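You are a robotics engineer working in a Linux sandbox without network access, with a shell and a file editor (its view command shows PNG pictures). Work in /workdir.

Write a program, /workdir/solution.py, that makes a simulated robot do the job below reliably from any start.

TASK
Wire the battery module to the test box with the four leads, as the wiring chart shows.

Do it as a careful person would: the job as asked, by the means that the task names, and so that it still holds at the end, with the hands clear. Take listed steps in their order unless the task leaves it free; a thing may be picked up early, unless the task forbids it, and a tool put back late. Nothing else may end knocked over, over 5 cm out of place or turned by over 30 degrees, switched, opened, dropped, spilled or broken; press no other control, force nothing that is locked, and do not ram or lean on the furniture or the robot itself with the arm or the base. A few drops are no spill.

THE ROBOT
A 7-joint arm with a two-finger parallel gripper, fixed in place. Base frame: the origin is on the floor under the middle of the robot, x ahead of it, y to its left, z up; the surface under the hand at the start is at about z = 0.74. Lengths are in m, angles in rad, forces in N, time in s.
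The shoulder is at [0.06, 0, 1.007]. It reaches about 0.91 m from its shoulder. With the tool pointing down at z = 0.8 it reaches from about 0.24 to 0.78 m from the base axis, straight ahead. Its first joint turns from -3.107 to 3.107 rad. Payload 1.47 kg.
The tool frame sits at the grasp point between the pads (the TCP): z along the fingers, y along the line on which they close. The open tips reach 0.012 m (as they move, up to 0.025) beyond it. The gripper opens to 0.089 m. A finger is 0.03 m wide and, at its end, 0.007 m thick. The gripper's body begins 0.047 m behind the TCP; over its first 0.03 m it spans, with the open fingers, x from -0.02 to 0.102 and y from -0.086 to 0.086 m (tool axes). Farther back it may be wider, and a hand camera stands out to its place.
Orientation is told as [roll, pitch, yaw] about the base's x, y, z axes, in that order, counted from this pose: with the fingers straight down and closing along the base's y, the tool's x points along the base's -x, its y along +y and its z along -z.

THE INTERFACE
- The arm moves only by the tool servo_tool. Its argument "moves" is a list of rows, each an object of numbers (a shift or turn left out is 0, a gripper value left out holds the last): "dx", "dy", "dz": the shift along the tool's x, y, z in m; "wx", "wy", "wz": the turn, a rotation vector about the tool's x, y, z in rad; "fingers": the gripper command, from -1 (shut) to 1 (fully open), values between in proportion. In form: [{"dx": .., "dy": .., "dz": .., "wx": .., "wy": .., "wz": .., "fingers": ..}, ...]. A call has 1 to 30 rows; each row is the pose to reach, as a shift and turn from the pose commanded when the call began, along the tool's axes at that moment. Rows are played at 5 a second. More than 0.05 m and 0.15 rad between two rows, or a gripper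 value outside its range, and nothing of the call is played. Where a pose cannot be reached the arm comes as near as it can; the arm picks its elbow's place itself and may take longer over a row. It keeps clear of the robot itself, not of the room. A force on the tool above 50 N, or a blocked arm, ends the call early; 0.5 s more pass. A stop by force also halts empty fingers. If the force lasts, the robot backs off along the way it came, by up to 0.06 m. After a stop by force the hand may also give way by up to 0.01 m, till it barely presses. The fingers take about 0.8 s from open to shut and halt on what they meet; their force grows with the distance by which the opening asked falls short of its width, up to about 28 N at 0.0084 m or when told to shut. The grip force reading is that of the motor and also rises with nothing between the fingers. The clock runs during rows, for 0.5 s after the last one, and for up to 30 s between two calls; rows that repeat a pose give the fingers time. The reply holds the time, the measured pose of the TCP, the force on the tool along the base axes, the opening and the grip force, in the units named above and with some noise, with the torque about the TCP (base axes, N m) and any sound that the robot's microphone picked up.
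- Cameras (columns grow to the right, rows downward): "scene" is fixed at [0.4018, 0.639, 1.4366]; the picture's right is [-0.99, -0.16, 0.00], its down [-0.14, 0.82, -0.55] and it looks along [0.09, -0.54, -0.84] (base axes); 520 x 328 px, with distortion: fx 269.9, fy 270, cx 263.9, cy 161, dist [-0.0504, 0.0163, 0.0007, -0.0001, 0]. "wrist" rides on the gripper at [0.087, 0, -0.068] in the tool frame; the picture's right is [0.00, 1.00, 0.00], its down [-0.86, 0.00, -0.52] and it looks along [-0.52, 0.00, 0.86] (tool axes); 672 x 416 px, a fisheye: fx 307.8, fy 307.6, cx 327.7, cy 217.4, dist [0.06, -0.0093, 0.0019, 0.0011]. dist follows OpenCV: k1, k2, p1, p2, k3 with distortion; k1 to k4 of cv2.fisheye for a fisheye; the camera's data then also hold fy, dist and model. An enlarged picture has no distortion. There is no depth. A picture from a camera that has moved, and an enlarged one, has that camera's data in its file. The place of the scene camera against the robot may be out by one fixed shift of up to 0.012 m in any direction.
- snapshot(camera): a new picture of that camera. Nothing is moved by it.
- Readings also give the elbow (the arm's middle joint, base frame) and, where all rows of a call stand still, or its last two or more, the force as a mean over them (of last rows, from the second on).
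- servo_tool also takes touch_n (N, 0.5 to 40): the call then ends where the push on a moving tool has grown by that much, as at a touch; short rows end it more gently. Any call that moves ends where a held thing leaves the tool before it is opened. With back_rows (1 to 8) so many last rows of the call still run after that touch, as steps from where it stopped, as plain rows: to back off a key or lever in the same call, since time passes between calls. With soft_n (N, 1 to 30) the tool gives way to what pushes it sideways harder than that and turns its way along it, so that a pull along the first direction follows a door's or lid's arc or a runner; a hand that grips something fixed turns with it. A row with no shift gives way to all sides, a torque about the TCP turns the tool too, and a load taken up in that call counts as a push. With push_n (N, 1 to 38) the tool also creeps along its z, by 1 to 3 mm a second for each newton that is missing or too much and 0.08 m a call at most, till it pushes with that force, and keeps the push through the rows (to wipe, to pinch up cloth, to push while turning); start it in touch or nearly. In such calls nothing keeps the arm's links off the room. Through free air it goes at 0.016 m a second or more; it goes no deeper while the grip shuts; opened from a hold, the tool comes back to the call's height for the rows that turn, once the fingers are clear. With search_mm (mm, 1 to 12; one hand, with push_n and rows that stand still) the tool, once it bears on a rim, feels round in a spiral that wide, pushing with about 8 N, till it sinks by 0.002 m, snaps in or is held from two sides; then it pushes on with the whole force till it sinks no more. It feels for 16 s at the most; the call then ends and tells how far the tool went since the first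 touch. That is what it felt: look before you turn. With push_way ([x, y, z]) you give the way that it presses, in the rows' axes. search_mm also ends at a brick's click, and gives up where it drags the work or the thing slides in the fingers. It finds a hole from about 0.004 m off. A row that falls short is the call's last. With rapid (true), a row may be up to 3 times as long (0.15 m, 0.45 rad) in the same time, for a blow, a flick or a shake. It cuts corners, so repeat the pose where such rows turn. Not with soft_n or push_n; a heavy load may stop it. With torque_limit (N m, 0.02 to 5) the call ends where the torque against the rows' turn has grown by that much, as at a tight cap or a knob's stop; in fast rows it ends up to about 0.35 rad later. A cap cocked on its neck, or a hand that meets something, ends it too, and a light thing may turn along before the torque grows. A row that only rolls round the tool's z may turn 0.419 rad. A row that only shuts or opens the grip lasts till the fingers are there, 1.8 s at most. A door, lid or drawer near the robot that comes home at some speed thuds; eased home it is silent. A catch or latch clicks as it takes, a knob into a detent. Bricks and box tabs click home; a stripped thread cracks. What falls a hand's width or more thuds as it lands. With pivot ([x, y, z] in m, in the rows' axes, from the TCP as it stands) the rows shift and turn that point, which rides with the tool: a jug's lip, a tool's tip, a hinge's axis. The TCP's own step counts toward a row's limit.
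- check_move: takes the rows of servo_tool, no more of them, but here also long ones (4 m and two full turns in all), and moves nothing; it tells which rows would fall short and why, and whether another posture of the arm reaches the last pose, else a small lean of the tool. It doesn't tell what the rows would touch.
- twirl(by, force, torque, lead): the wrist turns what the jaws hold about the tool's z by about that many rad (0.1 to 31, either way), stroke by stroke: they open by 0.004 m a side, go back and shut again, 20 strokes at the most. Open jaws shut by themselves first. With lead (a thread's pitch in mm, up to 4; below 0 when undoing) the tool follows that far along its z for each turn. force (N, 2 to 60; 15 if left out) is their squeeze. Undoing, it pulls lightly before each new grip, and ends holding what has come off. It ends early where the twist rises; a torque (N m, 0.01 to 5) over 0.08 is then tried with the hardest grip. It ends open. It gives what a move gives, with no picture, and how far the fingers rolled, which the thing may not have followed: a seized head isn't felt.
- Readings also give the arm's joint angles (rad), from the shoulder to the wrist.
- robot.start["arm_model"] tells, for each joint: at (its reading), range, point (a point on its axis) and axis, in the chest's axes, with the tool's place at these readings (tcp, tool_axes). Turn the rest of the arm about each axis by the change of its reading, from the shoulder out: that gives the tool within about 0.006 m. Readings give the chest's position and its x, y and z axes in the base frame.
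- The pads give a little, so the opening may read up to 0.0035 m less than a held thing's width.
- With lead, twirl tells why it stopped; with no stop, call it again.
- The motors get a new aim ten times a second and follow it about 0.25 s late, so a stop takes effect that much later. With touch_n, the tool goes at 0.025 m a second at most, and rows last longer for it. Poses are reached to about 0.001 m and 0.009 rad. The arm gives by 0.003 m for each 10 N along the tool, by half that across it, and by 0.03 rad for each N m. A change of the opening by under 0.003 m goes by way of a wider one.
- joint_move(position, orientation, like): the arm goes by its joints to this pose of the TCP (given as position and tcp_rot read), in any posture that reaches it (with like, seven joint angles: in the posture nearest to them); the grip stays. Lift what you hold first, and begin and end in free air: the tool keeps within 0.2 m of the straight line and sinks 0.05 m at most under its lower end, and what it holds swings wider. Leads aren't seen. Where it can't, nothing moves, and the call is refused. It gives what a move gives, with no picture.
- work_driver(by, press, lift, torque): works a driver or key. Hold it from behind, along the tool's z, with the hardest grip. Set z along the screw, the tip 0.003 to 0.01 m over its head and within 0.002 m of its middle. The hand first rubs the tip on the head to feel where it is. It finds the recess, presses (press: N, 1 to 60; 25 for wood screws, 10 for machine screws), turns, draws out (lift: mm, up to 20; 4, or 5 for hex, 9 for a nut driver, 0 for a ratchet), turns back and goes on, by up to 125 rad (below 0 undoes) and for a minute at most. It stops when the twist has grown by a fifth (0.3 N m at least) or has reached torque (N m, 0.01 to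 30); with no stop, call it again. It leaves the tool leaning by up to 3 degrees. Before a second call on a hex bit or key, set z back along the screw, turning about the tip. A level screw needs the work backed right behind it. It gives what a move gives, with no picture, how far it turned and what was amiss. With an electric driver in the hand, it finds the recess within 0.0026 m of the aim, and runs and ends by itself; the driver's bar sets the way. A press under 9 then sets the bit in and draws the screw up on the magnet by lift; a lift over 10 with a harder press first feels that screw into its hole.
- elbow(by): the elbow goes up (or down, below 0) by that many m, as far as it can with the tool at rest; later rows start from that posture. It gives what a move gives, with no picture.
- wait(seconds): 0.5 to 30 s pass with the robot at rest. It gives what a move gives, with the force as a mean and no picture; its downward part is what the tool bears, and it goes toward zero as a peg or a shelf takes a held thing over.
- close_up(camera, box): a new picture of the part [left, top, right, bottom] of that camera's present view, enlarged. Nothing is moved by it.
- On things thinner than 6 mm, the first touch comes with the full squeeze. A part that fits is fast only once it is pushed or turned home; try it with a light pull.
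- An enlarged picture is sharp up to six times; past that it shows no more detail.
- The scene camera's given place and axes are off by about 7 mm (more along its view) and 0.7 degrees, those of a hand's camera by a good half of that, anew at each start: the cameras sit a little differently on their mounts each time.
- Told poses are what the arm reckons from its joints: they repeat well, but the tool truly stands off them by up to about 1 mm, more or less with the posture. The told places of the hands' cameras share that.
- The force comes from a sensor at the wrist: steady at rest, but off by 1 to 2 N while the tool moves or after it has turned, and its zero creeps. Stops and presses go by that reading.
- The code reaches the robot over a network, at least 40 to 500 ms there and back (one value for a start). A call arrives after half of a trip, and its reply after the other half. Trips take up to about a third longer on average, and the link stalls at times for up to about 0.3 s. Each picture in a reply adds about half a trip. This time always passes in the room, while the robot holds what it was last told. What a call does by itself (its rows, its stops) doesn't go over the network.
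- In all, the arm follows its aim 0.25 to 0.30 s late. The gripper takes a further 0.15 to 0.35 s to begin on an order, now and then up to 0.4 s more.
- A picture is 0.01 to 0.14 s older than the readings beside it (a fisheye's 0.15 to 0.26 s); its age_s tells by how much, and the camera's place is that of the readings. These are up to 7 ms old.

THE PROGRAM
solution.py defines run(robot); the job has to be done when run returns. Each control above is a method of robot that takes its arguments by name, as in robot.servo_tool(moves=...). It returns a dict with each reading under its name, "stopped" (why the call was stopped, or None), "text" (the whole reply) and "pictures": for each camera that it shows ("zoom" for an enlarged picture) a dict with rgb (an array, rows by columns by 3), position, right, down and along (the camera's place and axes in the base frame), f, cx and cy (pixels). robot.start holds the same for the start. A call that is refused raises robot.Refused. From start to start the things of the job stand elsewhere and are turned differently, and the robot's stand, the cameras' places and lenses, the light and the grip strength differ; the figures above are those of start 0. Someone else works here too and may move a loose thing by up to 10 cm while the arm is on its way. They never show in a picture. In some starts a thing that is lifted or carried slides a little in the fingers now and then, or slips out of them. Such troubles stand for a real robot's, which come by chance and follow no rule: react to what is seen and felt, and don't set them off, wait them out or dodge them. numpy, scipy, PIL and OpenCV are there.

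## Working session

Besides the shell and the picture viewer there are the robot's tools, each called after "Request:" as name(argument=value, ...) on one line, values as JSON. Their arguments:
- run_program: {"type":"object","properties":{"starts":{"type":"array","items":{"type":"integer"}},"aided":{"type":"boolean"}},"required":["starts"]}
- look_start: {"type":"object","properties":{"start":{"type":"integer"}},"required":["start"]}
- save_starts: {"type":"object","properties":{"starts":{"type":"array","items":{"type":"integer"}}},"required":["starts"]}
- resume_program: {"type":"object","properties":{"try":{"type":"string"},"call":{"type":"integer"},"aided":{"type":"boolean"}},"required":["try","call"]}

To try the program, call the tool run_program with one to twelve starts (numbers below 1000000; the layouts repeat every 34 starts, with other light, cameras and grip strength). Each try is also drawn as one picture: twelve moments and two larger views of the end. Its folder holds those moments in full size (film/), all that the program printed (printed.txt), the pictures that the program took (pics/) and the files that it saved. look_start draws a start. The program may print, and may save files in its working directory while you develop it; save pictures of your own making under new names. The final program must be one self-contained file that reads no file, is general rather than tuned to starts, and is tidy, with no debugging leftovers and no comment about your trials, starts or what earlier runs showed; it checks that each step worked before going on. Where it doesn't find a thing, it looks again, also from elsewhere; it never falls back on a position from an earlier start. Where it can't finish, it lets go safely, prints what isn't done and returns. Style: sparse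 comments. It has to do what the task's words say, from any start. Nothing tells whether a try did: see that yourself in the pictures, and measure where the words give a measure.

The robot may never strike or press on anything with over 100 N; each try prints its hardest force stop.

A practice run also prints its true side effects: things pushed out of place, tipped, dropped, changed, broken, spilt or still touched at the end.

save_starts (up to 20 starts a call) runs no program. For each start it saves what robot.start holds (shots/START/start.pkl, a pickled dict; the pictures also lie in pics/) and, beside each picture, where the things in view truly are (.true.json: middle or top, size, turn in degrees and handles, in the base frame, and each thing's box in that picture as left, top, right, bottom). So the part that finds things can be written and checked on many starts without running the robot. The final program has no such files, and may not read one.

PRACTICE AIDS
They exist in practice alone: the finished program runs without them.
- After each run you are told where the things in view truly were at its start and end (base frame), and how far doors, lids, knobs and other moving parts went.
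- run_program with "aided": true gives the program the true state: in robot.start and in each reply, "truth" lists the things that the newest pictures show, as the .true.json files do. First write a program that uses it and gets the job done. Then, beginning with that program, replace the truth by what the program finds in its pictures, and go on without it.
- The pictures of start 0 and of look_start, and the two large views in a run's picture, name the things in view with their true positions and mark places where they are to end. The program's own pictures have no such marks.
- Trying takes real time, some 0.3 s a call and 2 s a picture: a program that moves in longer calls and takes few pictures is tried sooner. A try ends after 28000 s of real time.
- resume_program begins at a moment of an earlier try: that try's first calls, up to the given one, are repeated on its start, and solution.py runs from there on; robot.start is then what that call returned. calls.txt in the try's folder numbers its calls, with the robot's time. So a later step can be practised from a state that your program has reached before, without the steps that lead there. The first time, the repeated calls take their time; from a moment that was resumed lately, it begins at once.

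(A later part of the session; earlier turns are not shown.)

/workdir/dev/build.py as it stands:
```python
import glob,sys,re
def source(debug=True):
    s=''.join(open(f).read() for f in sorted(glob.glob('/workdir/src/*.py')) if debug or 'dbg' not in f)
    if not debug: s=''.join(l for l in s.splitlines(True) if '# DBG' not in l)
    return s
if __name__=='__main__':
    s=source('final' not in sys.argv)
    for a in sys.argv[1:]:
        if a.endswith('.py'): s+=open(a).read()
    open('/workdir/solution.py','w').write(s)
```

```bash
cd /workdir && cat src/a_geom.py src/d_plugs.py
```

```text
"""Wire the battery module to the test box with the four leads, as the chart shows."""
import collections
import contextlib
import copy
import functools
import itertools

import cv2
import numpy as np
from scipy import ndimage
from scipy.optimize import least_squares
from scipy.sparse.csgraph import shortest_path
from scipy.spatial.transform import Rotation

UP = np.array([0.0, 0.0, 1.0])
BENCH_Z = 0.74

# Both units have the same footprint and socket row; offsets run left to right as the robot sees them.
UNIT_WIDTH, UNIT_DEPTH = 0.22, 0.13
UNIT_HEIGHT = {"module": 0.088, "box": 0.115}
SOCKET_OFFSETS = np.array([0.072, 0.024, -0.024, -0.072])
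SOCKET_HEIGHT, DISC_RADIUS = 0.045, 0.009


def heading(yaw):
    return np.array([np.cos(yaw), np.sin(yaw), 0.0])


def wrap(angle):
    return (angle + np.pi) % (2 * np.pi) - np.pi


def turn(vector):
    return Rotation.from_rotvec(vector).as_matrix()


def angle_between(axes, other):
    """The turn, about the first axes, that leads to the other."""
    return Rotation.from_matrix(axes.T @ other).as_rotvec()


def tool_axes(yaw, lean=0.0, roll=0.0):
    """Fingers down, camera looking along yaw; a positive lean swings the fingertips that way."""
    return Rotation.from_euler("ZXY", [yaw, roll, -lean]).as_matrix() @ np.diag([-1.0, 1.0, -1.0])


def lattice(*ranges):
    return np.stack(np.meshgrid(*ranges, indexing="ij"), -1)


def even_steps(corners, step, least=0):
    """Evenly spaced points along straight lines through the corners, without the first, and the whole length."""
    run = np.r_[0.0, np.cumsum(np.linalg.norm(np.diff(corners, axis=0), axis=1) + 1e-9)]
    stops = np.linspace(0.0, run[-1], int(max(run[-1] / step, least)) + 2)[1:]
    return np.transpose([np.interp(stops, run, column) for column in corners.T]), run[-1]


class Block:
    """A box in space."""

    def __init__(self, centre, axes, half):
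        self.centre, self.axes, self.half = np.array(centre, float), np.array(axes, float), np.array(half, float)

    def gap(self, points):
        """Distance of points from the surface, below zero inside."""
        beyond = np.abs((points - self.centre) @ self.axes) - self.half
        return np.linalg.norm(np.maximum(beyond, 0), axis=-1) + np.minimum(beyond.max(-1), 0)

    def entry(self, origin, rays):
        """How far along each ray the box begins; infinite where it is missed."""
        ways = rays @ self.axes + 1e-12
        middle, half = (self.centre - origin) @ self.axes / ways, self.half / np.abs(ways)
        near, far = (middle - half).max(-1), (middle + half).min(-1)
        return np.where((0 < near) & (near < far), near, np.inf)

    def skin(self, spacing):
        cells = lattice(*(np.linspace(-1, 1, int(2 * h / spacing) + 2) for h in self.half)).reshape(-1, 3)
        return self.centre + (cells[np.abs(cells).max(1) == 1] * self.half) @ self.axes.T

    def carried(self, position, axes):
        return Block(position + axes @ self.centre, axes @ self.axes, self.half)

    def grown(self, by):
        return Block(self.centre, self.axes, self.half + by)


def clearance(points, blocks):
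    return min((block.gap(points).min() for block in blocks), default=1.0)


def sample(image, uv):
    """Bilinear lookup at pixel places of any shape; NaN outside the picture."""
    flat = np.asarray(uv, np.float32).reshape(-1, 2)
    count = len(flat)
    flat = np.vstack([flat, np.zeros((-count % 1024, 2), np.float32)]).reshape(-1, 1024, 2)
    out = cv2.remap(image, flat, None, cv2.INTER_LINEAR, borderMode=cv2.BORDER_CONSTANT, borderValue=(np.nan,) * 4)
    return out.reshape(-1, *image.shape[2:])[:count].reshape(*np.shape(uv)[:-1], *image.shape[2:])


class View:
    """A picture of the hand's camera, corrected by the mount error (shift and turn in camera axes)."""

    def __init__(self, picture, mount=np.zeros(6)):
        self.rgb = picture["rgb"].astype(np.float32)
        self.log = np.log(self.rgb.mean(2) + 6.0)
        self.size = np.array(self.rgb.shape[1::-1])
        self.focal = np.array([picture["f"], picture.get("fy", picture["f"])])
        self.centre = np.array([picture["cx"], picture["cy"]])
        self.fisheye = list(picture["dist"]) if picture.get("model") == "fisheye" else None
        self.told_origin = np.array(picture["position"], float)
        self.told_axes = Rotation.from_matrix(np.array([picture[k] for k in ("right", "down", "along")]).T).as_matrix()
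        radius = np.linalg.norm((self.pixels() - self.centre) / self.focal, axis=-1)
        self.free = (radius < (1.15 if self.fisheye else np.inf)).astype(np.float32)
        self.remount(mount)

    def remount(self, mount):
        self.origin = self.told_origin + self.told_axes @ mount[:3]
        self.axes = self.told_axes @ turn(mount[3:])

    def pixels(self):
        return lattice(np.arange(self.size[1]), np.arange(self.size[0]))[..., ::-1]

    def bend(self, angle):
        return np.polyval([*self.fisheye[::-1], 1.0], angle ** 2)

    def project(self, points):
        local = (np.asarray(points) - self.origin) @ self.axes
        if self.fisheye is None:
            return self.centre + self.focal * local[..., :2] / np.maximum(local[..., 2:], 1e-3)
        radius = np.hypot(local[..., 0], local[..., 1]) + 1e-9
        angle = np.minimum(np.arctan2(radius, local[..., 2]), 1.6)
        return self.centre + self.focal * local[..., :2] * (angle * self.bend(angle) / radius)[..., None]

    def rays(self, uv):
        flat = (np.asarray(uv, float) - self.centre) / self.focal
        radius = np.linalg.norm(flat, axis=-1, keepdims=True) + 1e-9
        angle = np.arctan(radius)
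        if self.fisheye is not None:
            for _ in range(10):
                angle = radius / self.bend(angle)
        return np.concatenate([flat / radius * np.sin(angle), np.cos(angle)], -1) @ self.axes.T

    def meet(self, uv, point, normal):
        """Where the rays through these pixels meet a plane."""
        rays = self.rays(uv)
        return self.origin + rays * (((point - self.origin) @ normal) / (rays @ normal))[..., None]

    def cover(self, blocks):
        """Leave out the parts of the picture that these blocks take up."""
        for block in blocks:
            points = block.skin(0.02)
            points = points[(points - self.origin) @ self.axes[:, 2] > 0.005]
            if len(points) > 2:
                cv2.fillConvexPoly(self.free, cv2.convexHull(self.project(points).round().astype(np.int32)), 0.0)

    def shows(self, points):
        return sample(self.free, self.project(points)) > 0.99


COLOURS = ("black", "red", "blue", "yellow")
BODY = np.array([0.015, 0.0065, 0.0065])
PIN_TIP = 0.029

# How far a plug's shifts and turns may stray from a guess.
LYING = np.array([0.004, 0.004, 0.001, 0.05, 0.06, 0.2])
IN_HAND = np.array([0.0006, 0.002, 0.0006, 0.02, 0.15, 0.02])
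PLUGGED = np.array([0.006, 0.001, 0.0005, 0.3, 0.03, 0.03])


def tint(rgb, colour):
    """Grows by about one from the bench's grey to the given colour."""
    red, green, blue = np.moveaxis(np.log(rgb + 10.0), -1, 0)
    if colour == "black":
        return 4.8 - np.maximum(np.maximum(red, green), blue)
    return {"red": red - np.maximum(green, blue), "blue": blue - red, "yellow": np.minimum(red, green) - blue}[colour]


class Plug:
    """A plug by the middle of its body; its x axis runs out along the pin."""

    ARC = np.repeat(np.arange(4), 4) * np.pi / 2
    SECTION = (0.0032 * np.sqrt(2) * np.c_[np.cos(ARC + np.pi / 4), np.sin(ARC + np.pi / 4)]
               + 0.0032 * np.c_[np.cos(ARC + np.arange(16) % 4 * np.pi / 6), np.sin(ARC + np.arange(16) % 4 * np.pi / 6)])
    CIRCLE = np.c_[np.cos(np.arange(16) * np.pi / 8), np.sin(np.arange(16) * np.pi / 8)]
    SHELL = np.r_[np.c_[np.full(16, 0.0145), SECTION], np.c_[np.full(16, -0.0145), SECTION]]
    SLEEVE = np.r_[np.c_[np.full(16, -BODY[0]), 0.0042 * CIRCLE], np.c_[np.full(16, -0.025), 0.0028 * CIRCLE]]

    def __init__(self, colour, centre, axes, quality=0.0):
        self.colour, self.centre, self.axes, self.quality = colour, np.array(centre, float), axes, quality
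        self.blur, self.trust = 1.0, 0.0

    @property
    def yaw(self):
        return np.arctan2(self.axes[1, 0], self.axes[0, 0])

    def place(self, local):
        return self.centre + np.asarray(local) @ self.axes.T

    def shifted(self, change):
        return Plug(self.colour, self.place(change[:3]), self.axes @ turn(change[3:]))

    def carried(self, position, axes):
        return Plug(self.colour, position + axes @ self.centre, axes @ self.axes)

    def block(self):
        return Block(self.centre, self.axes, BODY)

    def settle(self, view):
        """Slide the plug along the line of sight till it lies on the bench."""
        self.centre = view.meet(view.project(self.centre), (BENCH_Z + BODY[2]) * UP, UP)

    def outline(self, view):
        """Points of the silhouette in the plug's frame, and their outward directions in the picture."""
        pieces = []
        for corners in (self.SHELL, self.SLEEVE):
            flat = view.project(self.place(corners)).astype(np.float32)
            pieces.append((corners, flat, cv2.convexHull(flat, returnPoints=False)[:, 0]))
        points, normals = [], []
        for (corners, flat, hull), (_, other, other_hull) in (pieces, pieces[::-1]):
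            for a, b in zip(hull, np.roll(hull, -1)):
                if corners is self.SLEEVE and min(a, b) >= 16:
                    continue
                way = flat[b] - flat[a]
                count = int(np.linalg.norm(corners[b] - corners[a]) / 0.0015) + 1
                for share in (np.arange(count) + 0.5) / count:
                    if cv2.pointPolygonTest(other[other_hull], (flat[a] + share * way).tolist(), False) < 0:
                        points.append(corners[a] + share * (corners[b] - corners[a]))
                        normals.append(np.array([way[1], -way[0]]) / (np.linalg.norm(way) + 1e-9))
        return np.array(points), np.array(normals)


def fit_plug(view, guess, spread, reach=0.003, width=1.0):
    """Lay the plug's silhouette on the picture's edges; spread says how far each shift and turn may stray."""
    pixel = np.linalg.norm(guess.centre - view.origin) / view.focal[0]
    stride = max(0.4, 0.00008 / pixel)
    image = cv2.GaussianBlur(tint(view.rgb, guess.colour), (0, 0), max(0.6, 0.00012 / pixel))
    change, grain = np.zeros(6), max(0.00025, 0.5 * pixel)
    for window in (reach, reach / 2, 0.001, 0.0007):
        points, normals = guess.shifted(change).outline(view)
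        points = points * [1.0, width, 1.0]
        flat = view.project(guess.shifted(change).place(points))
        steps = stride * np.arange(-round(max(window / pixel, 1.5) / stride) - 3, round(max(window / pixel, 1.5) / stride) + 4)
        profile = sample(image, flat[:, None] + normals[:, None] * steps[:, None])
        fall, steps = np.nan_to_num(profile[:, :-6] - profile[:, 6:]), steps[3:-3]
        peak = np.argmax(np.minimum(fall, 0.6) * np.exp(-0.5 * (steps / steps[-1]) ** 2) + 0.1 * fall, axis=1)
        strength = fall[np.arange(len(fall)), peak]
        weight = np.maximum(fall - 0.6 * strength[:, None], 0) * (np.abs(np.arange(len(steps)) - peak[:, None]) < 6) + 1e-9
        edges = flat + normals * ((weight * steps).sum(1) / weight.sum(1))[:, None]
        open_to_view = sample(view.free, flat) > 0.99
        seen = open_to_view & (strength > 0.15)
        if seen.sum() < 8:
            return guess.shifted(change)

        def misses(values):
            return ((view.project(guess.shifted(values).place(points[seen])) - edges[seen]) * normals[seen]).sum(1) * pixel

        def misfit(values):
            errors = misses(values) / max(grain, window / 4)
            return np.r_[np.sign(errors) * np.sqrt(np.log1p(errors ** 2)), values / spread]

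        change = least_squares(misfit, change, x_scale=spread, max_nfev=8).x
    plug = guess.shifted(change)
    plug.blur = pixel
    plug.quality = (np.abs(misses(change)) < 1.6 * grain).sum() / max(open_to_view.sum(), 20)
    return plug


def best_fit(view, guess, changes, spread, width=1.0):
    """Fit from several starting points, till one fits well."""
    best = None
    for change in changes:
        fit = fit_plug(view, guess.shifted(change), spread, width=width)
        if best is None or fit.quality > best.quality + 0.03:
            best = fit
        if best.quality > 0.9:
            break
    return best


class Overhead:
    """A picture laid flat on the bench at 1 mm a cell, as a map of each lead's colour."""

    CELL = 0.001
    LIMITS = {"black": (0.35, 0.7), "red": (0.25, 0.7), "blue": (0.3, 0.7), "yellow": (0.45, 0.9)}

    def __init__(self, view, chart):
        self.view, height = view, BENCH_Z + 0.0055
        coarse = chart.on_bench(*np.moveaxis(lattice(np.arange(-0.48, 0.06, 0.01), np.arange(-0.64, 0.64, 0.01)), -1, 0))
        near = np.linalg.norm(coarse - view.origin, axis=-1) < 1.6 * (view.origin[2] - BENCH_Z)
        shown = np.vstack([coarse[view.shows(coarse) & near], view.meet(view.size / 2, height * UP, UP)])
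        self.corner = shown.min(0)[:2] - 0.01
        ranges = (np.arange(a, b, self.CELL) for a, b in zip(self.corner, shown.max(0)[:2] + 0.01))
        self.points = lattice(*ranges, [height])[:, :, 0]
        flat = view.project(self.points)
        smooth = cv2.GaussianBlur(view.rgb, (0, 0), 0.3 * self.CELL * view.focal[0] / (view.origin[2] - BENCH_Z))
        rgb = sample(smooth, flat)
        self.known = (sample(view.free, flat) > 0.99) & (chart.bench_margin(self.points) > 0.003)
        grey = np.median(rgb[self.known], axis=0) if self.known.any() else np.ones(3)
        rgb = np.where(self.known[..., None], rgb / grey, 1.0).astype(np.float32)
        level = cv2.morphologyEx(cv2.blur(rgb.max(2), (3, 3)) * self.known, cv2.MORPH_CLOSE, np.ones((41, 41), np.uint8))
        rgb *= 110.0 / np.maximum(level, 0.3)[..., None]
        self.rgb = rgb  # DBG
        self.maps = {colour: np.clip((tint(rgb, colour) - low) / (high - low), 0, 1).astype(np.float32)
                     for colour, (low, high) in self.LIMITS.items()}
        self.maps["black"] *= 1 - np.max([self.maps[colour] for colour in COLOURS[1:]], axis=0)

    def read(self, image, points):
        return np.nan_to_num(sample(image, ((points[..., :2] - self.corner) / self.CELL)[..., ::-1]))

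    def cables(self, points, colours=COLOURS):
        return np.max([self.read(self.maps[colour], points) for colour in colours], axis=0)

    def lacks(self, plug):
        """Whether the place of this plug is in plain view and shows nothing of its colour."""
        points = plug.place(lattice([-0.006, 0.0, 0.006], [-0.003, 0.0, 0.003], [0.0]))
        return self.read(self.known.astype(np.float32), points).min() > 0.99 and self.cables(points, [plug.colour]).mean() < 0.25

    def in_the_way(self, grasp):
        """A cost for cables under the fingertips, between the pads or across the plug."""
        def crossed(along, across, colours):
            points = lattice(np.arange(-along, along, 0.001), np.arange(*across, 0.001), [0.0]) * np.array([1, 1, 0])
            return self.cables(centre + np.stack([points, points * [1, -1, 1]]) @ level.T, colours).sum() * 1e-6

        level, half = turn(grasp.plug.yaw * UP), grasp.opening / 2
        centre = grasp.position + FINGERTIP * grasp.axes[:, 2]
        foreign = [colour for colour in COLOURS if colour != grasp.plug.colour]
        return min(1e4 * crossed(0.015, (0.0, half), foreign), 0.8) + min(3e3 * crossed(0.015, (half, half + 0.007), foreign), 0.25)

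    def plugs(self):
        """Bodies of a lead's colour with a cable at one end and none at the other."""
        parts = [(lattice([-12, -6, 0, 6, 12], [-4, 0, 4]), 2.0), (lattice([-19, -23, -28, -33], [0]), 0.8),
                 (lattice([-10, 0, 10], [-11, 11]), -0.7), (lattice([20, 23], [-5, 0, 5]), -0.9),
                 (lattice([-22, -27], [-8, 8]), -0.6)]
        offsets = np.vstack([cells.reshape(-1, 2) for cells, _ in parts]) * 0.001
        weights = np.concatenate([np.full(cells.size // 2, 2 * weight / cells.size) for cells, weight in parts])
        yaws = np.arange(40) * np.pi / 20
        turned = np.einsum("yij,pj->ypi", turn(yaws[:, None] * UP)[:, :2, :2], offsets)
        found = []
        for colour, image in self.maps.items():
            depth = cv2.distanceTransform((image > 0.5).astype(np.uint8), cv2.DIST_L2, 3)[::2, ::2]
            centres = self.points[::2, ::2][(depth > 4) & (depth < 16)][:2500]
            if not len(centres):
                continue
            scores = self.read(np.where(self.known, image, np.float32(0.4)), centres[:, None, None, :2] + turned) @ weights
            for _ in range(5):
                k, y = np.unravel_index(np.argmax(scores), scores.shape)
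                if scores[k, y] < 1.7:
                    break
                guess = Plug(colour, [*centres[k, :2], BENCH_Z + BODY[2]], turn(yaws[y] * UP))
                plug = best_fit(self.view, guess, [[slid, 0, 0, 0, 0, 0] for slid in (0.0, -0.004, 0.004)], LYING)
                plug.settle(self.view)
                plug.trust = scores[k, y] + 2 * plug.quality
                scores[guess.block().gap(centres) < 0.004] = 0.0
                if plug.quality > 0.5 and plug.trust > 3.3 and all(other.block().gap(plug.centre) > 0.003 for other in found):
                    found.append(plug)
        return found


def thin_lines(view, colour):
    shade = cv2.GaussianBlur(tint(view.rgb, colour), (0, 0), 0.8)
    floor = -np.inf if colour == "black" else np.median(shade)
    return cv2.morphologyEx(np.maximum(shade, floor), cv2.MORPH_TOPHAT, np.ones((11, 11)))


def trace_cable(views, colour, chart, blocks):
    """Points in space at which the pictures agree on a thin line of this colour."""
    lines, depths = [], []
    for view in views:
        rays = view.rays(view.pixels())
        depth = np.min([block.entry(view.origin, rays) for block in blocks], axis=0).clip(0, 2).astype(np.float32)
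        depth = cv2.erode(depth * view.free, np.ones((3, 3)))
        line = thin_lines(view, colour)
        if colour == "black":
            line -= np.max([thin_lines(view, other) for other in COLOURS[1:]], axis=0)
            dark = cv2.morphologyEx(view.log, cv2.MORPH_CLOSE, np.ones((11, 11))) < np.median(view.log) - 0.5
            depth[(depth < 2) | dark] = 0.0
        lines.append(line)
        depths.append(depth)
    heights, cloud = BENCH_Z + np.arange(0.0025, 0.2, 0.0015), []
    for view, line, depth in zip(views, lines, depths):
        crest = (line == cv2.dilate(line, np.ones((1, 5)))) | (line == cv2.dilate(line, np.ones((5, 1))))
        rays = view.rays(np.argwhere(crest & (line > 0.5) & (depth > 0))[:, ::-1])
        rays = rays[rays[:, 2] < -0.55]
        points = view.origin + rays[:, None] * ((heights - view.origin[2]) / rays[:, 2:])[..., None]
        seen = np.array([np.linalg.norm(points - v.origin, axis=-1) < sample(d, v.project(points)) for v, d in zip(views, depths)])
        strength = np.nan_to_num([sample(image, v.project(points)) for v, image in zip(views, lines)])
        agree, deny = (seen & (strength > 0.35)).sum(0), (seen & (strength < 0.2)).sum(0)
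        valid = (agree >= np.where(heights < BENCH_Z + 0.003, 2, 3)) & (deny == 0) & seen[views.index(view)]
        score = np.where(valid, (seen * strength).sum(0) - (heights - BENCH_Z), -1.0)
        cloud += list(points[np.arange(len(points)), score.argmax(1)][valid.any(1)])
    cloud = np.reshape(cloud, (-1, 3))
    cloud = cloud[(chart.bench_margin(cloud) > -0.02) & (np.min([block.gap(cloud) for block in blocks], axis=0) > 0.001)]
    return cloud[np.unique(np.round(cloud / 0.003), axis=0, return_index=True)[1]]


def cable_pieces(cloud, colour):
    """Short straight stretches of a traced cable, each as a plug would be told, with its steepness."""
    pieces = []
    for point in cloud:
        near = cloud[np.linalg.norm(cloud - point, axis=1) < 0.014]
        if len(near) > 5 and all(np.linalg.norm(piece.centre - near.mean(0)) > 0.007 for piece, _ in pieces):
            _, spread, ways = np.linalg.svd(near - near.mean(0), full_matrices=False)
            if spread[1] < 0.4 * spread[0] and spread[0] > 0.005 * np.sqrt(len(near)):
                pieces.append((Plug(colour, near.mean(0), turn(np.arctan2(ways[0, 1], ways[0, 0]) * UP)), abs(ways[0, 2])))
    return pieces


def along_cable(points, start):
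    """How far each point lies from start along the cable; gaps count for more."""
    points = np.vstack([start, points])
    gaps = np.linalg.norm(points[:, None] - points, axis=-1) + 1e-6
    return shortest_path(gaps + 4 * np.maximum(gaps - 0.022, 0), indices=0)[1:]


def far_end(points, start):
    linked = (np.linalg.norm(points[:, None] - points, axis=-1) < 0.03).sum(1) > 2
    return points[np.argmax(along_cable(points, start) * linked)]
```

```bash
cd /workdir && cat src/e_hand.py src/f_arm.py src/g_plan.py src/z_dbg.py
```

```text
FINGERTIP, FULL_OPENING = 0.025, 0.0889
CAMERA = np.array([0.087, 0.0, -0.068])


def span(x, y, z):
    low, high = np.array([x, y, z]).T
    return Block((low + high) / 2, np.eye(3), np.abs(high - low) / 2)


def finger_blocks(opening):
    """Fingers and their links in the tool frame, the two tips first."""
    pieces = ((0.015, 0.007, (0.008, FINGERTIP)), (0.015, 0.012, (-0.01, 0.008)), (0.016, 0.018, (-0.024, -0.01)),
              (0.018, 0.032, (-0.035, -0.024)), (0.02, 0.046, (-0.06, -0.035)))
    return [span((-half, half), (side * opening / 2, side * (opening / 2 + thick)), z)
            for half, thick, z in pieces for side in (1, -1)]


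@functools.cache
def hand_points(opening):
    """Points all over the gripper, its camera and the wrist, in the tool frame."""
    body = [span((-0.021, 0.028), (-0.054, 0.054), (-0.078, -0.047)), span((-0.04, 0.04), (-0.054, 0.054), (-0.16, -0.078)),
            span((-0.06, -0.03), (-0.03, 0.03), (-0.12, -0.078)), span((0.03, 0.106), (-0.018, 0.018), (-0.105, -0.056)),
            span((-0.05, 0.05), (-0.05, 0.05), (-0.3, -0.16))]
    return np.vstack([block.skin(0.012) for block in finger_blocks(opening)] + [block.skin(0.02) for block in body])


@functools.cache
def tip_points(opening):
    return np.vstack([block.skin(0.003) for block in finger_blocks(opening)[:2]])


class Trouble(Exception):
    """A step did not work out; the job goes on with a fresh look."""


class Arm:
    """The robot's controls in the base frame, and its kinematics."""

    ROLL_STOP, MOST_SWING = 2.95, 0.62

    def __init__(self, robot):
        self.robot = robot
        model, chest = robot.start["arm_model"], np.array(robot.start["chest axes"]).T
        self.zero, self.limits = np.array(model["at"]), np.array(model["range"]).T
        self.pivots = np.array(model["point"]) @ chest.T + robot.start["chest position"]
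        self.hinges = np.array(model["axis"]) @ chest.T
        self.hinges /= np.linalg.norm(self.hinges, axis=1, keepdims=True)
        self.rest = chest @ model["tcp"] + robot.start["chest position"], chest @ np.array(model["tool_axes"]).T
        self.take(robot.start)

    def take(self, reply):
        self.reply, self.position = reply, np.array(reply["position"])
        self.axes = Rotation.from_euler("xyz", reply["tcp_rot"]).as_matrix() @ tool_axes(0.0)
        self.joints, self.opening = np.array(reply["joint angles"]), reply["opening"]
        note("  .", reply["time_s"], self.position, reply["tcp_rot"], "F", reply["force"], "w", self.opening, "q", self.joints[[2, 4, 5, 6]], (reply["stopped"] or "")[:70], reply.get("heard", ""), "REACH" * ("out of reach" in reply.get("text", "")))  # DBG

    def snapped(self):
        return any(sound in str(self.reply.get("heard", "")) for sound in ("snap", "click"))

    def forward(self, joints):
        """The tool's position and axes, and how they change with each joint."""
        axes, shift, pivots, hinges = np.eye(3), np.zeros(3), [], []
        for pivot, hinge, rotation in zip(self.pivots, self.hinges, turn(self.hinges * (joints - self.zero)[:, None])):
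            pivots.append(axes @ pivot + shift)
            hinges.append(axes @ hinge)
            shift, axes = shift + axes @ (pivot - rotation @ pivot), axes @ rotation
        position = axes @ self.rest[0] + shift
        return position, axes @ self.rest[1], np.c_[np.cross(hinges, position - pivots), 0.3 * np.array(hinges)].T

    def converge(self, position, axes, joints, fixed):
        for _ in range(40):
            here, here_axes, jacobian = self.forward(joints)
            error = np.r_[position - here, 0.3 * here_axes @ angle_between(here_axes, axes)]
            if np.linalg.norm(error) < 3e-4:
                return joints
            jacobian[:, fixed] = 0.0
            change = jacobian.T @ np.linalg.solve(jacobian @ jacobian.T + 2e-4 * np.eye(6), error)
            joints = joints + change * min(1.0, 0.4 / np.abs(change).max())
        return None

    def posture(self, position, axes, roll=None):
        """Joint angles for a pose, with the last joint as near to roll as it can be, and the strain of it.

        Past that joint's stop the elbow has to swing out; the strain is how far past. None if out of reach."""
        azimuth = np.arctan2(position[1], position[0])
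        seed = np.array([azimuth, 0.3, 0.0, 1.7, 0.0, 1.1, azimuth - np.arctan2(axes[1, 0], axes[0, 0])])
        joints = self.converge(position, axes, seed, 2)
        if joints is None:
            return None
        joints[6] = wrap(joints[6]) if roll is None else roll + wrap(joints[6] - roll)
        strain = max(abs(joints[6]) - self.ROLL_STOP, 0.0)
        if strain > self.MOST_SWING:
            return None
        if strain:
            joints[6] = np.sign(joints[6]) * self.ROLL_STOP
            joints = self.converge(position, axes, joints, 6)
        if joints is None or joints[3] < 0.55 or (np.abs(joints - self.limits.mean(0)) > np.ptp(self.limits, axis=0) / 2 - 0.08).any():
            return None
        return joints, strain

    def play(self, poses, opening=None, rest=2, **options):
        """Go through these poses, one a row; False if the robot stopped early."""
        for first in range(0, len(poses), 25):
            rows = [dict(zip(("dx", "dy", "dz", "wx", "wy", "wz"),
                             np.r_[(position - self.position) @ self.axes, angle_between(self.axes, axes)].tolist()))
                    for position, axes in poses[first:first + 25]]
            rows += [dict(rows[-1]) for _ in range(rest)]
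            if opening is not None:
                rows = [dict(row, fingers=2 * opening / FULL_OPENING - 1) for row in rows]
            self.take(self.robot.servo_tool(moves=rows, **options))
            if self.reply["stopped"]:
                return False
        return True

    def follow(self, points, axes=None, step=0.035, **options):
        """Go along straight lines through these points, turning evenly to the given axes."""
        rotation = np.zeros(3) if axes is None else angle_between(self.axes, axes)
        places, _ = even_steps(np.vstack([self.position, points]), step, np.linalg.norm(rotation) / min(0.12, 5 * step))
        return self.play([(place, self.axes @ turn(rotation * k / len(places))) for k, place in enumerate(places, 1)], **options)

    def reach(self, points, axes=None, **options):
        if not self.follow(points, axes, **options) or np.linalg.norm(self.position - np.atleast_2d(points)[-1]) > 0.012:
            raise Trouble(self.reply["stopped"] or "the arm fell short")

    def grip(self, opening):
        self.play([(self.position, self.axes)], opening, rest=3)

    def jump(self, joints):
        position, axes, _ = self.forward(joints)
        angles = Rotation.from_matrix(axes @ tool_axes(0.0)).as_euler("xyz")
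        try:
            self.take(self.robot.joint_move(position=position.tolist(), orientation=angles.tolist(), like=joints.tolist()))
        except self.robot.Refused as refusal:
            note("jump refused", refusal)  # DBG
            return False
        return not self.reply["stopped"]


HOVER, LOOK = 0.14, 0.07
RELEASE, CABLE = 0.026, 0.5
SIDE_FACE = lattice(np.arange(-0.014, 0.015, 0.002), [0.0], np.arange(-0.005, 0.006, 0.002)).reshape(-1, 3)


def hand_clearance(position, axes, opening, blocks):
    return clearance(position + hand_points(opening) @ axes.T, blocks)


def pad_cover(held):
    """The share of a held plug's side that lies between the pads."""
    points = held.place(SIDE_FACE)
    return np.mean((np.abs(points[:, 0]) < 0.015) & (points[:, 2] < FINGERTIP))


def tool_pose(held, centre, yaw):
    """Where the tool must be for the held plug to lie level at this place."""
    axes = turn(yaw * UP) @ held.axes.T
    return centre - axes @ held.centre, axes


def seat_pose(held, unit, index, short=0.0):
    return tool_pose(held, unit.at(SOCKET_OFFSETS[index], 0.0, -BODY[0] - short), unit.yaw)


def tipped(held, angle):
    """The held plug once it has turned between the pads."""
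    side = held.place(SIDE_FACE)
    pivot = np.clip(side, [-0.015, 0.0, 0.0], [0.015, 0.0, FINGERTIP]).mean(0)
    rotation = turn([0.0, angle, 0.0])
    return held.carried(pivot - rotation @ pivot, rotation)


class Grasp:
    """A way to take a plug or a piece of cable, with the fingertips just above what it lies on."""

    def __init__(self, plug, flip, lean, roll, back, opening, aside):
        self.plug, self.opening, self.style = plug, opening, (flip, lean, roll)
        self.axes = tool_axes(plug.yaw + flip, lean, roll)
        point = plug.centre + turn(plug.yaw * UP) @ [-back, aside, 0.0]
        rise = np.cross(heading(plug.yaw), self.axes[:, 1])
        height = max(BENCH_Z + 0.001 + np.abs(self.axes[2, :2]) @ [0.015, opening / 2 + 0.007], point[2] - 0.008)
        self.position = point + rise * (height - point[2]) / rise[2] - FINGERTIP * self.axes[:, 2]
        self.held = Plug(plug.colour, (plug.centre - self.position) @ self.axes * [1, 0, 1], tool_axes(0.0, lean).T @ turn(flip * UP))
        self.cost, self.joints, self.direct = np.inf, None, False
        self.args = flip, lean, roll, back, opening, aside  # DBG

    def short_of(self, distance):
        return self.position - distance * self.axes[:, 2]


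def grasp_styles():
    """All the ways to hold a plug, the handiest first."""
    styles = []
    for flip, lean, roll, back, (opening, aside) in itertools.product(
            (0.0, np.pi), (0.18, 0.08, 0.28, 0.38, 0.5, 0.65, -0.06, -0.22, -0.38, -0.55), (0.0, 0.15, -0.15, 0.3, -0.3),
            (0.008, 0.004, 0.012, -0.002), ((0.024, 0.0), (0.02, 0.002), (0.02, -0.002), (0.017, 0.0))):
        cost = (abs(lean + 0.15 if flip else lean - 0.18) + 1.5 * abs(roll) + 25 * abs(back - 0.008) + 35 * (0.024 - opening)
                + 1.0 * bool(flip))
        styles.append((cost, (flip, lean, roll, back, opening, aside)))
    return sorted(styles)


class Planner:
    """Chooses grasps and ways that keep the hand clear of the units and the chart."""

    STYLES = grasp_styles()

    def __init__(self, arm):
        self.arm, self.units, self.chart, self.seats = arm, {}, None, []

    def blocks(self):
        seated = [Block(self.units[kind].at(SOCKET_OFFSETS[index], 0.0, -0.019), turn(self.units[kind].yaw * UP), BODY + [0.004, 0, 0])
                  for kind, index in self.seats]
        return [unit.block() for unit in self.units.values()] + (self.chart.blocks() if self.chart else []) + seated

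    def seat_strain(self, held, unit, index, roll):
        """The arm's strain in plugging in a plug held this way; None if it can't be done."""
        position, axes = seat_pose(held, unit, index)
        lean = axes[:, 2] @ unit.inward
        if axes[:, 0] @ unit.inward > 0 or not -0.2 < lean < 0.5 or pad_cover(held) < 0.15:
            return None
        if hand_clearance(position, axes, RELEASE, self.blocks()) < 0.001:
            return None
        postures = [self.arm.posture(place, axes, roll) for place in (position, position - 0.085 * unit.inward + 0.04 * UP)]
        return None if None in postures else max(strain for _, strain in postures)

    def seating(self, held, unit, index):
        """How the held plug must come to sit for the hand to fit beside the socket; the socket can tip it a little."""
        options = (tipped(held, side * angle) for angle in np.arange(0.0, 0.21, 0.04) for side in (1, -1))
        return next((plug for plug in options if self.seat_strain(plug, unit, index, self.arm.joints[6]) is not None), None)

    def crowding(self, grasp, others):
        """A cost for coming near other things on the way to a grasp; None if the hand would touch one."""
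        blocks = self.blocks()
        nearby = [block for other in others if other is not grasp.plug and np.linalg.norm(other.centre - grasp.plug.centre) < 0.08
                  for block in (other.block(), Block(other.place([0.002, 0, 0]), other.axes, [0.027, 0.0025, 0.0025]))]
        gap = clearance(grasp.position + tip_points(grasp.opening) @ grasp.axes.T, nearby)
        room = hand_clearance(grasp.position, grasp.axes, grasp.opening, blocks) if gap > 0.0005 else 0.0
        if room < 0.004 or any(hand_clearance(grasp.short_of(d), grasp.axes, grasp.opening, blocks) < 0.004 + 0.08 * d
                               for d in (0.035, LOOK, HOVER)):
            return None
        return 60 * max(0.012 - room, 0) + 100 * max(0.003 - gap, 0)

    def postures(self, grasp):
        """For each side of the last joint's stop that serves: the joints at hover, that joint at the grasp, the strain."""
        pairs = [(self.arm.posture(grasp.short_of(HOVER), grasp.axes, roll), self.arm.posture(grasp.position, grasp.axes, roll))
                 for roll in (2.0, -2.0)]
        return [(high[0], low[0][6], max(high[1], low[1])) for high, low in pairs if high and low]

    def grasp(self, plug, unit, index, others, worst, overhead=None, direct_only=False):
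        """The best grasp; it is direct if the plug can be plugged in without being laid down and taken anew."""
        best, postures = None, {}
        for cost, style in self.STYLES:
            if cost > (best.cost if best else worst):
                break
            if postures.get(style[:3]) == []:
                continue
            grasp = Grasp(plug, *style)
            cover = pad_cover(grasp.held)
            crowding = self.crowding(grasp, others) if cover > 0.3 else None
            if crowding is None:
                continue
            if grasp.style not in postures:
                postures[grasp.style] = self.postures(grasp)
            cost += crowding + max(0.5 - cover, 0) + (overhead.in_the_way(grasp) if overhead else 0.0)
            for joints, roll, strain in postures[grasp.style] if cost < (best.cost if best else worst) else []:
                seating = self.seat_strain(grasp.held, unit, index, roll)
                total = cost + 0.8 * strain + (0.8 * (not style[0]) if seating is None else 0.8 * seating)
                if total < grasp.cost and not (direct_only and seating is None):
                    grasp.cost, grasp.joints, grasp.direct = total, joints, seating is not None
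            if grasp.cost < (best.cost if best else worst):
                best = grasp
        return best

    def pinch(self, pieces, lengths, others, overhead, spent):
        """The best way to take a lead by its cable; lengths tells how far each piece is from the plug."""
        options, best = [], None
        for (piece, steepness), length in zip(pieces, lengths):
            if length > 0.025 and self.chart.bench_margin(piece.centre) > 0.005:
                cost = 4 * length + steepness + 0.5 * sum(np.linalg.norm(piece.centre - place) < 0.025 for place in spent)
                cost += 0.15 * (piece.centre[2] > BENCH_Z + 0.01)
                options += [(cost + abs(lean), Grasp(piece, flip, lean, 0.0, 0.0, 0.022, 0.0))
                            for flip in (0.0, np.pi) for lean in (0.0, 0.15, -0.15, 0.3, -0.3)]
        for cost, grasp in sorted(options, key=lambda option: option[0]):
            if best and cost > best.cost:
                break
            crowding = self.crowding(grasp, others)
            for joints, _, strain in self.postures(grasp) if crowding is not None else []:
                total = cost + crowding + 2 * strain + 2 * overhead.in_the_way(grasp) * (grasp.position[2] < BENCH_Z + 0.04)
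                if total < (best.cost if best else np.inf):
                    grasp.cost, grasp.joints, best = total, joints, grasp
        return best

    def spots(self, room):
        """Places on the front of the bench that the arm reaches easily."""
        grid = lattice(np.arange(-0.42, -0.1, 0.03), np.arange(-0.54, 0.55, 0.03)).reshape(-1, 2)
        blocks = self.blocks()
        return [spot for spot in self.chart.on_bench(grid[:, 0], grid[:, 1], BODY[2])
                if clearance(spot, blocks) > room and 0.36 < np.linalg.norm(spot[:2]) < 0.72]

    def drag_goal(self, start, end, slack, others, anchor):
        """Where to pull a cable that is held at start, so that the plug at its end trails into the open."""
        blocks, options = self.blocks(), []
        for spot in self.spots(0.055):
            points, length = even_steps(self.way_round(start, spot), 0.02)
            plug = end * [1, 1, 0] + points[0] * UP
            for point in points:
                plug = point + (plug - point) * min(1.0, slack / (np.linalg.norm(plug - point) + 1e-9))
            askew = abs(wrap(np.arctan2(*(plug - spot)[1::-1]) - np.arctan2(plug[1], plug[0])))
            cost = (0.5 * length + 10 * max(0.09 - clearance(plug, blocks), 0) + 5 * max(np.linalg.norm(plug[:2]) - 0.68, 0)
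                    + 0.3 * max(askew - 0.5, 0) + 10 * max(0.06 - np.linalg.norm((plug - end)[:2]), 0)
                    + 3 * max(0.1 - self.chart.bench_margin(spot), 0) + 10 * max(0.08 - self.chart.bench_margin(plug), 0)
                    + sum(8 * max(0.05 - np.linalg.norm((other.centre - place)[:2]), 0) for other in others for place in (plug, spot)))
            if anchor is not None:
                cost += 10 * max(np.linalg.norm(spot - anchor) + slack - CABLE + 0.03, 0)
            options.append((cost, spot))
        return min(options, key=lambda option: option[0])[1]

    def free_spot(self, held, unit, index, others, anchor):
        """A place and a heading at which to lay the held plug down, so that it can be taken well."""
        here, blocks = held.carried(self.arm.position, self.arm.axes), self.blocks()
        options = []
        for spot in self.spots(0.075):
            room = clearance(spot, blocks)
            if self.chart.bench_margin(spot) > 0.09 and all(np.linalg.norm(o.centre - spot) > 0.05 for o in others):
                cost = np.linalg.norm(spot - here.centre) + 2 * max(0.12 - room, 0)
                cost += 0.0 if anchor is None else 5 * max(np.linalg.norm(spot - anchor) - 0.75 * CABLE, 0)
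                options += [(cost + 0.03 * abs(wrap(yaw - here.yaw)), spot, yaw)
                            for yaw in np.arctan2(spot[1], spot[0]) + np.array([-0.6, -0.3, 0.0, 0.3, 0.6])]
        for _, spot, yaw in sorted(options, key=lambda option: option[0])[:150]:
            position, axes = tool_pose(held, spot, yaw)
            if hand_clearance(position, axes, RELEASE, blocks) > 0.02 and all(
                    self.arm.posture(position + up * UP, axes, self.arm.joints[6]) for up in (0.0, 0.12)):
                if self.grasp(Plug(held.colour, spot, turn(yaw * UP)), unit, index, others, 0.55, direct_only=True):
                    return spot, yaw
        return None

    def way_round(self, start, goal):
        """Corner points of the shortest way over the bench that passes in front of the units, not over them."""
        module, box, wide = self.units["module"], self.units["box"], UNIT_WIDTH / 2 + 0.06
        points = np.vstack([start, goal, module.at([wide, wide, -wide], 0.0, [UNIT_DEPTH + 0.05, -0.09, -0.09]),
                            box.at([wide, -wide, -wide], 0.0, [-0.09, -0.09, UNIT_DEPTH + 0.05])])
        points[:, 2] = BENCH_Z + 0.04
        blocks = [module.block(), box.block(), Block((module.block().centre + box.block().centre) / 2, np.eye(3), [0.04, 0.1, 0.05])]
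        lengths = np.linalg.norm(points[:, None] - points, axis=-1) + 1e-6
        for a, b in itertools.combinations(range(len(points)), 2):
            needed = min(0.05, clearance(points[[a, b]], blocks) - 0.004)
            lengths[a, b] = lengths[b, a] = lengths[a, b] + 50 * max(needed - clearance(np.linspace(points[a], points[b], 30), blocks), 0)
        before, way = shortest_path(lengths, indices=0, return_predecessors=True)[1], [1]
        while way[0]:
            way.insert(0, before[way[0]])
        return points[way]

    def sweep(self, grip, goal, axes, heights):
        """Poses that bring a point of the hand low over the bench to above the goal, turning the tool to these axes."""
        arm, blocks = self.arm, self.blocks()
        start, rotation = arm.position + arm.axes @ grip, angle_between(arm.axes, axes)
        way, first = self.way_round(start, goal), hand_clearance(arm.position, arm.axes, arm.opening, blocks)
        for height in heights:
            corners = np.vstack([start, way * [1, 1, 0] + (BENCH_Z + height) * UP])
            points, _ = even_steps(corners, 0.022, np.linalg.norm(rotation) / 0.09)
            rows = np.arange(1, len(points) + 1)
            upright = arm.axes @ turn(rotation * rows[:, None] / len(rows))
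            hinges = np.cross(points, UP) / np.linalg.norm(points[:, :2], axis=1, keepdims=True)
            needed = [next((tilt for tilt in np.arange(0.0, 0.55, 0.1)
                            if arm.posture(point - turn(tilt * hinge) @ plain @ grip, turn(tilt * hinge) @ plain)), 0.0)
                      for point, hinge, plain in zip(points, hinges, upright)]
            tilts = np.minimum((needed - 0.04 * np.abs(rows[:, None] - rows)).max(1), 0.04 * np.minimum(rows, rows[::-1] - 1))
            poses = [(point - tilted @ grip, tilted) for point, tilted in zip(points, turn(tilts[:, None] * hinges) @ upright)]
            if min(hand_clearance(*pose, arm.opening, blocks) for pose in poses) > min(0.012, first - 0.002):
                break
        return poses

    def is_open(self, joints, target):
        """Whether the hand stays clear while the joints go straight to the target."""
        blocks = self.blocks() + [Block([0.7, 0.0, BENCH_Z], np.eye(3), [0.6, 0.9, 0.07])]
        count = int(np.abs(target - joints).max() / 0.12) + 3
        room = [hand_clearance(*self.arm.forward(q)[:2], RELEASE, blocks) for q in np.linspace(joints, target, count)]
        return min(room) > min(0.03, room[0] - 0.003, room[-1] - 0.003)


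def note(*items):
    def show(v):
        if isinstance(v, (float, np.floating)):
            return f"{v:.4g}"
        if isinstance(v, np.ndarray):
            return "[" + " ".join(f"{x:.4f}".rstrip("0") for x in v.ravel()) + "]"
        return str(v)
    line = " ".join(show(v) for v in items)
    if LOG[0] is None:
        print(line)
    else:
        LOG[0].write(line + "\n"); LOG[0].flush()


LOG = [None]
RECORDS = []


def begin():
    LOG[0] = open("log.txt", "w")


def record(job):
    import pickle
    RECORDS.append(dict(mount=job.mount.copy(), position=job.arm.position, axes=job.arm.axes, opening=job.arm.opening,
                        units={k: (u.middle.copy(), u.yaw) for k, u in job.units.items()},
                        chart=job.planner.chart and job.planner.chart.origin.copy(), plugged=set(job.plugged), wiring=dict(job.wiring)))
    note("PIC", len(RECORDS) - 1)
    pickle.dump(RECORDS, open("records.pkl", "wb"))


def record_held(held):
    RECORDS[-1]["held"] = held.colour, held.centre, held.axes
    import pickle
    pickle.dump(RECORDS, open("records.pkl", "wb"))
```

```bash
cd /workdir && dev/log.sh 013_start33 " scan"; cat dev/log.sh dev/t_det.py dev/lib.py dev/pics.py
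```

```text
== /workdir/runs/013_start33
#8 46s mount [.0011 .0011 -.001 -.0007 .0008 -.0018] .0001743 24 ('module', array([.5428, .1416, .7851]), (-71.7)) ('box', array([ .6099, -.1369,  .7983]), (-109.2))
#11 67s CHOICE black module [.6809 .2467 ] (3.141592653589793, -.06, .0, .008, .024, .0) 1.09 False
#12 77s grasp [.6898 .2048 ] 11 free .7471 [.012 -.0627 .998] .9091 ((3.141592653589793, -.06, .0, .008, .024, .0), 1.090000033378601, False)
#13 87s TROUBLE the black plug is not where it was seen
#14 92s CHOICE black module [.6825 .2414 ] (3.141592653589793, -.06, .0, .008, .024, .0) 1.09 False
#15 102s grasp [.6897 .205 ] 1.98 free .7471 [.0107 -.0495 .9987] .9659 ((3.141592653589793, -.06, .0, .008, .024, .0), 1.090000033378601, False)
#16 112s TROUBLE the black plug is not where it was seen
#17 118s CHOICE black module [.6891 .2411 ] (3.141592653589793, -.06, .0, .008, .024, .0) 1.09 False
#18 127s grasp [.6897 .2048 ] 1.92 free .7466 [-.0033 -.0545 .9985] .9659 ((3.141592653589793, -.06, .0, .008, .024, .0), 1.090000033378601, False)
#19 136s TROUBLE the black plug is not where it was seen
#20 142s CHOICE black module [.6824 .2415 ] (3.141592653589793, -.06, .0, .008, .024, .0) 1.09 False
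#21 153s grasp [.6897 .2047 ] 1.94 free .747 [.0102 -.0506 .9987] .9545 ((3.141592653589793, -.06, .0, .008, .024, .0), 1.090000033378601, False)
#22 163s TROUBLE the black plug is not where it was seen
#23 169s CHOICE black module [.6824 .2414 ] (3.141592653589793, -.06, .0, .008, .024, .0) 1.09 False
#24 179s grasp [.6896 .2046 ] 1.97 free .7467 [.0066 -.0428 .9991] .9659 ((3.141592653589793, -.06, .0, .008, .024, .0), 1.090000033378601, False)
#25 188s TROUBLE the black plug is not where it was seen
#26 194s CHOICE red module [.7031 .4162 ] (.0, .18, .0, .008, .024, .0) .1564 True
#27 206s grasp [.7032 .4162 ] 6.382 free .7455 [.0273 -.0136 .9995] 1 ((.0, .18, .0, .004, .02, .002), .92, True)
#28 245s held red [-.0051 -0. .0233] .0128 change [.0017 -.0003 -.0019 .0164 -.1195 .0013] .8953
#28 245s hole [0. .0004 -.0008] tip 0
#28 253s in [.0041 -0. 0.] False
#28 255s pushed {} [-.0019 -0. .0012] True
#28 261s CHOICE red box [.6984 .4602 ] (.0, .28, .0, .004, .024, .0) .2111 True
#29 270s TROUBLE the red plug is not where it was seen
#30 275s CHOICE red box [.6353 .4323 ] (.0, .18, .0, .008, .024, .0) .02222 True
#31 283s grasp [.6356 .4326 ] 26.72 free .7457 [.0234 -.0115 .9997] 1 ((.0, .18, .0, .004, .02, .002), .7400000095367432, True)
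#32 329s held red [-.0035 -0. .0228] .0128 change [-.0034 -.0003 .0027 -.0144 .027 .0076] .8171
#32 331s lay (array([ .48578585, -.05867627,  .7465    ]), (-.42020398182922886))
#33 344s CHOICE red box [.4898 -.0631 ] (.0, .18, .0, .008, .024, .0) .02222 True
#34 352s grasp [.4887 -.0622 ] -25.48 free .7462 [-.011 .4203 .9073] 1 ((.0, .18, .0, .004, .02, .002), .6100000143051147, True)
#35 370s held red [-.0056 -0. .023] .0145 change [.0003 -.0004 -.002 .0009 .3027 -.0363] .725
#35 370s hole [0. .0004 -.0006] tip -.1199
#35 376s in [.0113 .0003 -.0039] False
#35 393s pushed {'search_mm': 5} [.0081 -.0024 .0017] False
#36 396s TROUBLE the socket for the red lead is not in sight
#38 412s panel box [.001 -.0005 0.] .9466
#38 412s CHOICE red box [.4882 -.0329 ] (.0, .28, .0, .008, .02, -.002) .4315 True
#39 420s grasp [.4881 -.0325 ] -2.3 free .7457 [.0366 .4201 .9067] 1 ((.0, .38, .0, .004, .02, .002), 1.0, True)
#40 438s held red [-.0036 -0. .0264] .0145 change [-.0006 .0003 .001 -.006 .0454 .0244] .6835
#40 438s hole [0. .0004 -.0004] tip 0
#40 445s in [.0034 -.0004 .0005] False
#40 447s pushed {} [-.0012 -.0005 .0008] True
#40 453s CHOICE blue box [.5956 -.4308 ] (.0, .18, .0, .008, .024, .0) .1253 True
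#41 467s grasp [.5954 -.4305 ] 27.67 free .7461 [.0074 -.0189 .9998] 1 ((.0, .18, .0, .004, .02, .002), .83, True)
#42 501s held blue [-.0035 -0. .0227] .0128 change [-.0007 .0002 -.0002 -.0123 -.0661 .003] .9277
#42 501s hole [0. .0001 -.0013] tip 0
#42 507s in [.005 -.0002 -.0005] False
#42 509s pushed {} [.0001 -.0001 -.0001] True
#42 515s CHOICE blue module [.6158 -.4696 ] (.0, .18, .0, .008, .024, .0) .05314 True
#43 523s grasp [.6101 -.4663 ] -27.74 free .7473 [.0057 .1225 .9925] 1 ((.0, .18, .0, .008, .02, .002), .58, True)
#44 534s grasp [.6103 -.4669 ] -27.67 free .7456 [.0322 -.0123 .9994] 1 ((.0, .18, .0, .008, .02, .002), .47, True)
#44 546s lay (array([ .57390756, -.41914064,  .7465    ]), (-.6307915593565192))
#45 559s CHOICE blue module [.575 -.4202 ] (.0, .18, .0, .008, .024, .0) .1603 True
#46 566s grasp [.5747 -.4191 ] -36.35 free .7456 [.0313 -.0582 .9978] 1 ((.0, .18, .0, .008, .02, .002), .45, True)
#47 606s held blue [-.0084 -0. .0236] .0133 change [.0021 -.0005 -.0019 -.0222 -.0664 -.009] .8095
#47 606s hole [0. .0001 -.0008] tip 0
#47 613s in [.0033 -.0001 .0005] False
#47 615s pushed {} [-.003 0. .0013] True
#47 621s CHOICE yellow box [.7813 -.3162 ] (.0, .28, .0, .004, .024, .0) .4676 True
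#48 631s grasp [.7808 -.3163 ] -.9002 free .744 [.0389 .0005 .9992] 1 ((.0, .28, .0, .004, .02, .002), 1.17, True)
#49 671s held yellow [-.004 -0. .0247] .0128 change [.001 -.0003 -.0018 .0019 -.069 .0024] .8537
#49 671s hole [0. .0001 -.0007] tip 0
#49 678s in [.0029 .0002 .001] False
#49 679s pushed {} [-.0021 .0001 .0021] True
#49 685s CHOICE yellow module [.78 -.3605 ] (.0, .28, -.15, .004, .02, -.002) 1.115 True
#50 696s grasp [.7508 -.3537 ] -16.47 free .7446 [.0377 .0527 .9979] 1 ((.0, .18, .0, .008, .02, .002), .87, True)
#51 706s grasp [.7512 -.3538 ] -16.7 free .7442 [.0515 -.0011 .9987] 1 ((.0, .18, .0, .008, .02, .002), .78, True)
#52 755s held yellow [-.0081 -0. .0236] .0128 change [-.0003 -.0005 -.0007 .0072 -.0573 -.0012] .9048
#52 755s hole [0. .0001 -.0009] tip 0
#52 761s in [.0042 .0002 .0001] False
#52 762s pushed {} [-.0017 .0001 .0016] True
#52 769s CHOICE black module [.682 .2474 ] (3.141592653589793, -.06, .0, .008, .024, .0) 1.09 False
#53 780s grasp [.6897 .2046 ] 11.02 free .747 [.0113 -.0613 .9981] .8966 ((3.141592653589793, -.06, .0, .008, .024, .0), 1.090000033378601, False)
#54 789s TROUBLE the black plug is not where it was seen
#!/bin/bash
# usage: log.sh RUNGLOB [pattern-to-drop]
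for d in /workdir/runs/$1*; do echo "== $d"; awk '/^  \./{t=$2;next} /^PIC/{p=$2;next} {print "#"p,int(t)"s",$0}' $d/log.txt | grep -v " order \| chart \| unit \| wiring ${2:+\|$2}" | sed 's/np.float64//g; s/0\.7465\]/]/g; s/0\.\([0-9]\)/.\1/g' | cut -c1-${W:-200}; done
exec(open('/workdir/dev/lib.py').read())
r=Run(sys.argv[1]);ims=[]
for k in map(int,sys.argv[2:]):
    v=r.covered(k);t=time.time();o=Overhead(v,r.chart(k));t1=time.time();P=o.plugs();t2=time.time()
    print(k,f'{t1-t:.1f} {t2-t1:.1f}',*[f"{p.colour}{p.centre.round(3)} {np.degrees(p.yaw):.0f} t{p.trust:.1f} q{p.quality:.2f};" for p in P])
    im=r.im(k,1)
    for p in P: outline(im,v,p)
    m=bgr(o.rgb)//2;m[~o.known]//=3
    for c,col in zip(COLOURS,((255,255,255),(0,0,255),(255,80,0),(0,255,255))): m=np.maximum(m,(o.maps[c][...,None]*col).astype(np.uint8))
    m=m[::-1,::-1];f=min(330/m.shape[0],400/m.shape[1])
    ims+=[cv2.resize(im,None,fx=330/im.shape[0],fy=330/im.shape[0],interpolation=cv2.INTER_AREA),cv2.resize(m,None,fx=f,fy=f,interpolation=cv2.INTER_AREA)]
mont(ims,OUT,4)
import sys,pickle,json,glob,os,time
sys.path.insert(0,'/workdir/dev')
from build import source
from show import mont
from geo import pic
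open('/tmp/sol_dbg.py','w').write(source())
exec(compile(source(),'/tmp/sol_dbg.py','exec'))
np.set_printoptions(precision=4,suppress=True,linewidth=200)
def bgr(a): return np.nan_to_num(a).clip(0,255).astype(np.uint8)[...,::-1].copy()
OUT='/workdir/dev/img/o.png'
class Run:
    def __init__(s,n):
        s.dir=sorted(glob.glob(f'/workdir/runs/{n}*'))[0] if not str(n).startswith('/') else n
        s.rec=pickle.load(open(s.dir+'/records.pkl','rb'))
        s.files=sorted((f for f in glob.glob(s.dir+'/pics/*.png') if not os.path.basename(f).startswith('000_')),key=lambda f:int(os.path.basename(f).split('_')[0]))
    def view(s,k,mount=None): return View(pic(s.files[k]),s.rec[k]['mount'] if mount is None else mount)
    def units(s,k): return {n:Unit(n,*v) for n,v in s.rec[k]['units'].items()}
    def chart(s,k): c=s.rec[k]['chart'];return Chart(c[0],c[1],0,c[2]-BENCH_Z-0.1325)
    def hand(s,k): r=s.rec[k];return [b.carried(r['position'],r['axes']).grown(0.002) for b in finger_blocks(r['opening'])]
    def covered(s,k):
        v=s.view(k);U=s.units(k);r=s.rec[k]
        seats=[Plug(c,U[n].at(SOCKET_OFFSETS[r['wiring'][c,n]],0,-BODY[0]),turn(U[n].yaw*UP)).block() for c,n in r['plugged']]
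        v.cover(s.hand(k)+[b.grown(0.002) for b in [u.block() for u in U.values()]+s.chart(k).blocks()+seats]);return v
    def held(s,k): r=s.rec[k];return Plug(*r['held']).carried(r['position'],r['axes'])
    def im(s,k,g=0.7):
        im=bgr(255*(s.view(k).rgb/255)**g);cv2.putText(im,str(k),(4,26),0,0.9,(0,255,255),2);return im
def outline(im,v,p,col=(0,255,0)):
    for u in v.project(p.place(p.outline(v)[0])): cv2.circle(im,tuple(np.round(u*4).astype(int).tolist()),6,col,-1,cv2.LINE_AA,2)
exec(open('/workdir/dev/lib.py').read())
r=Run(sys.argv[1]);mont([r.im(int(k)) for k in sys.argv[4:]],OUT,int(sys.argv[2]),int(sys.argv[3]))
```

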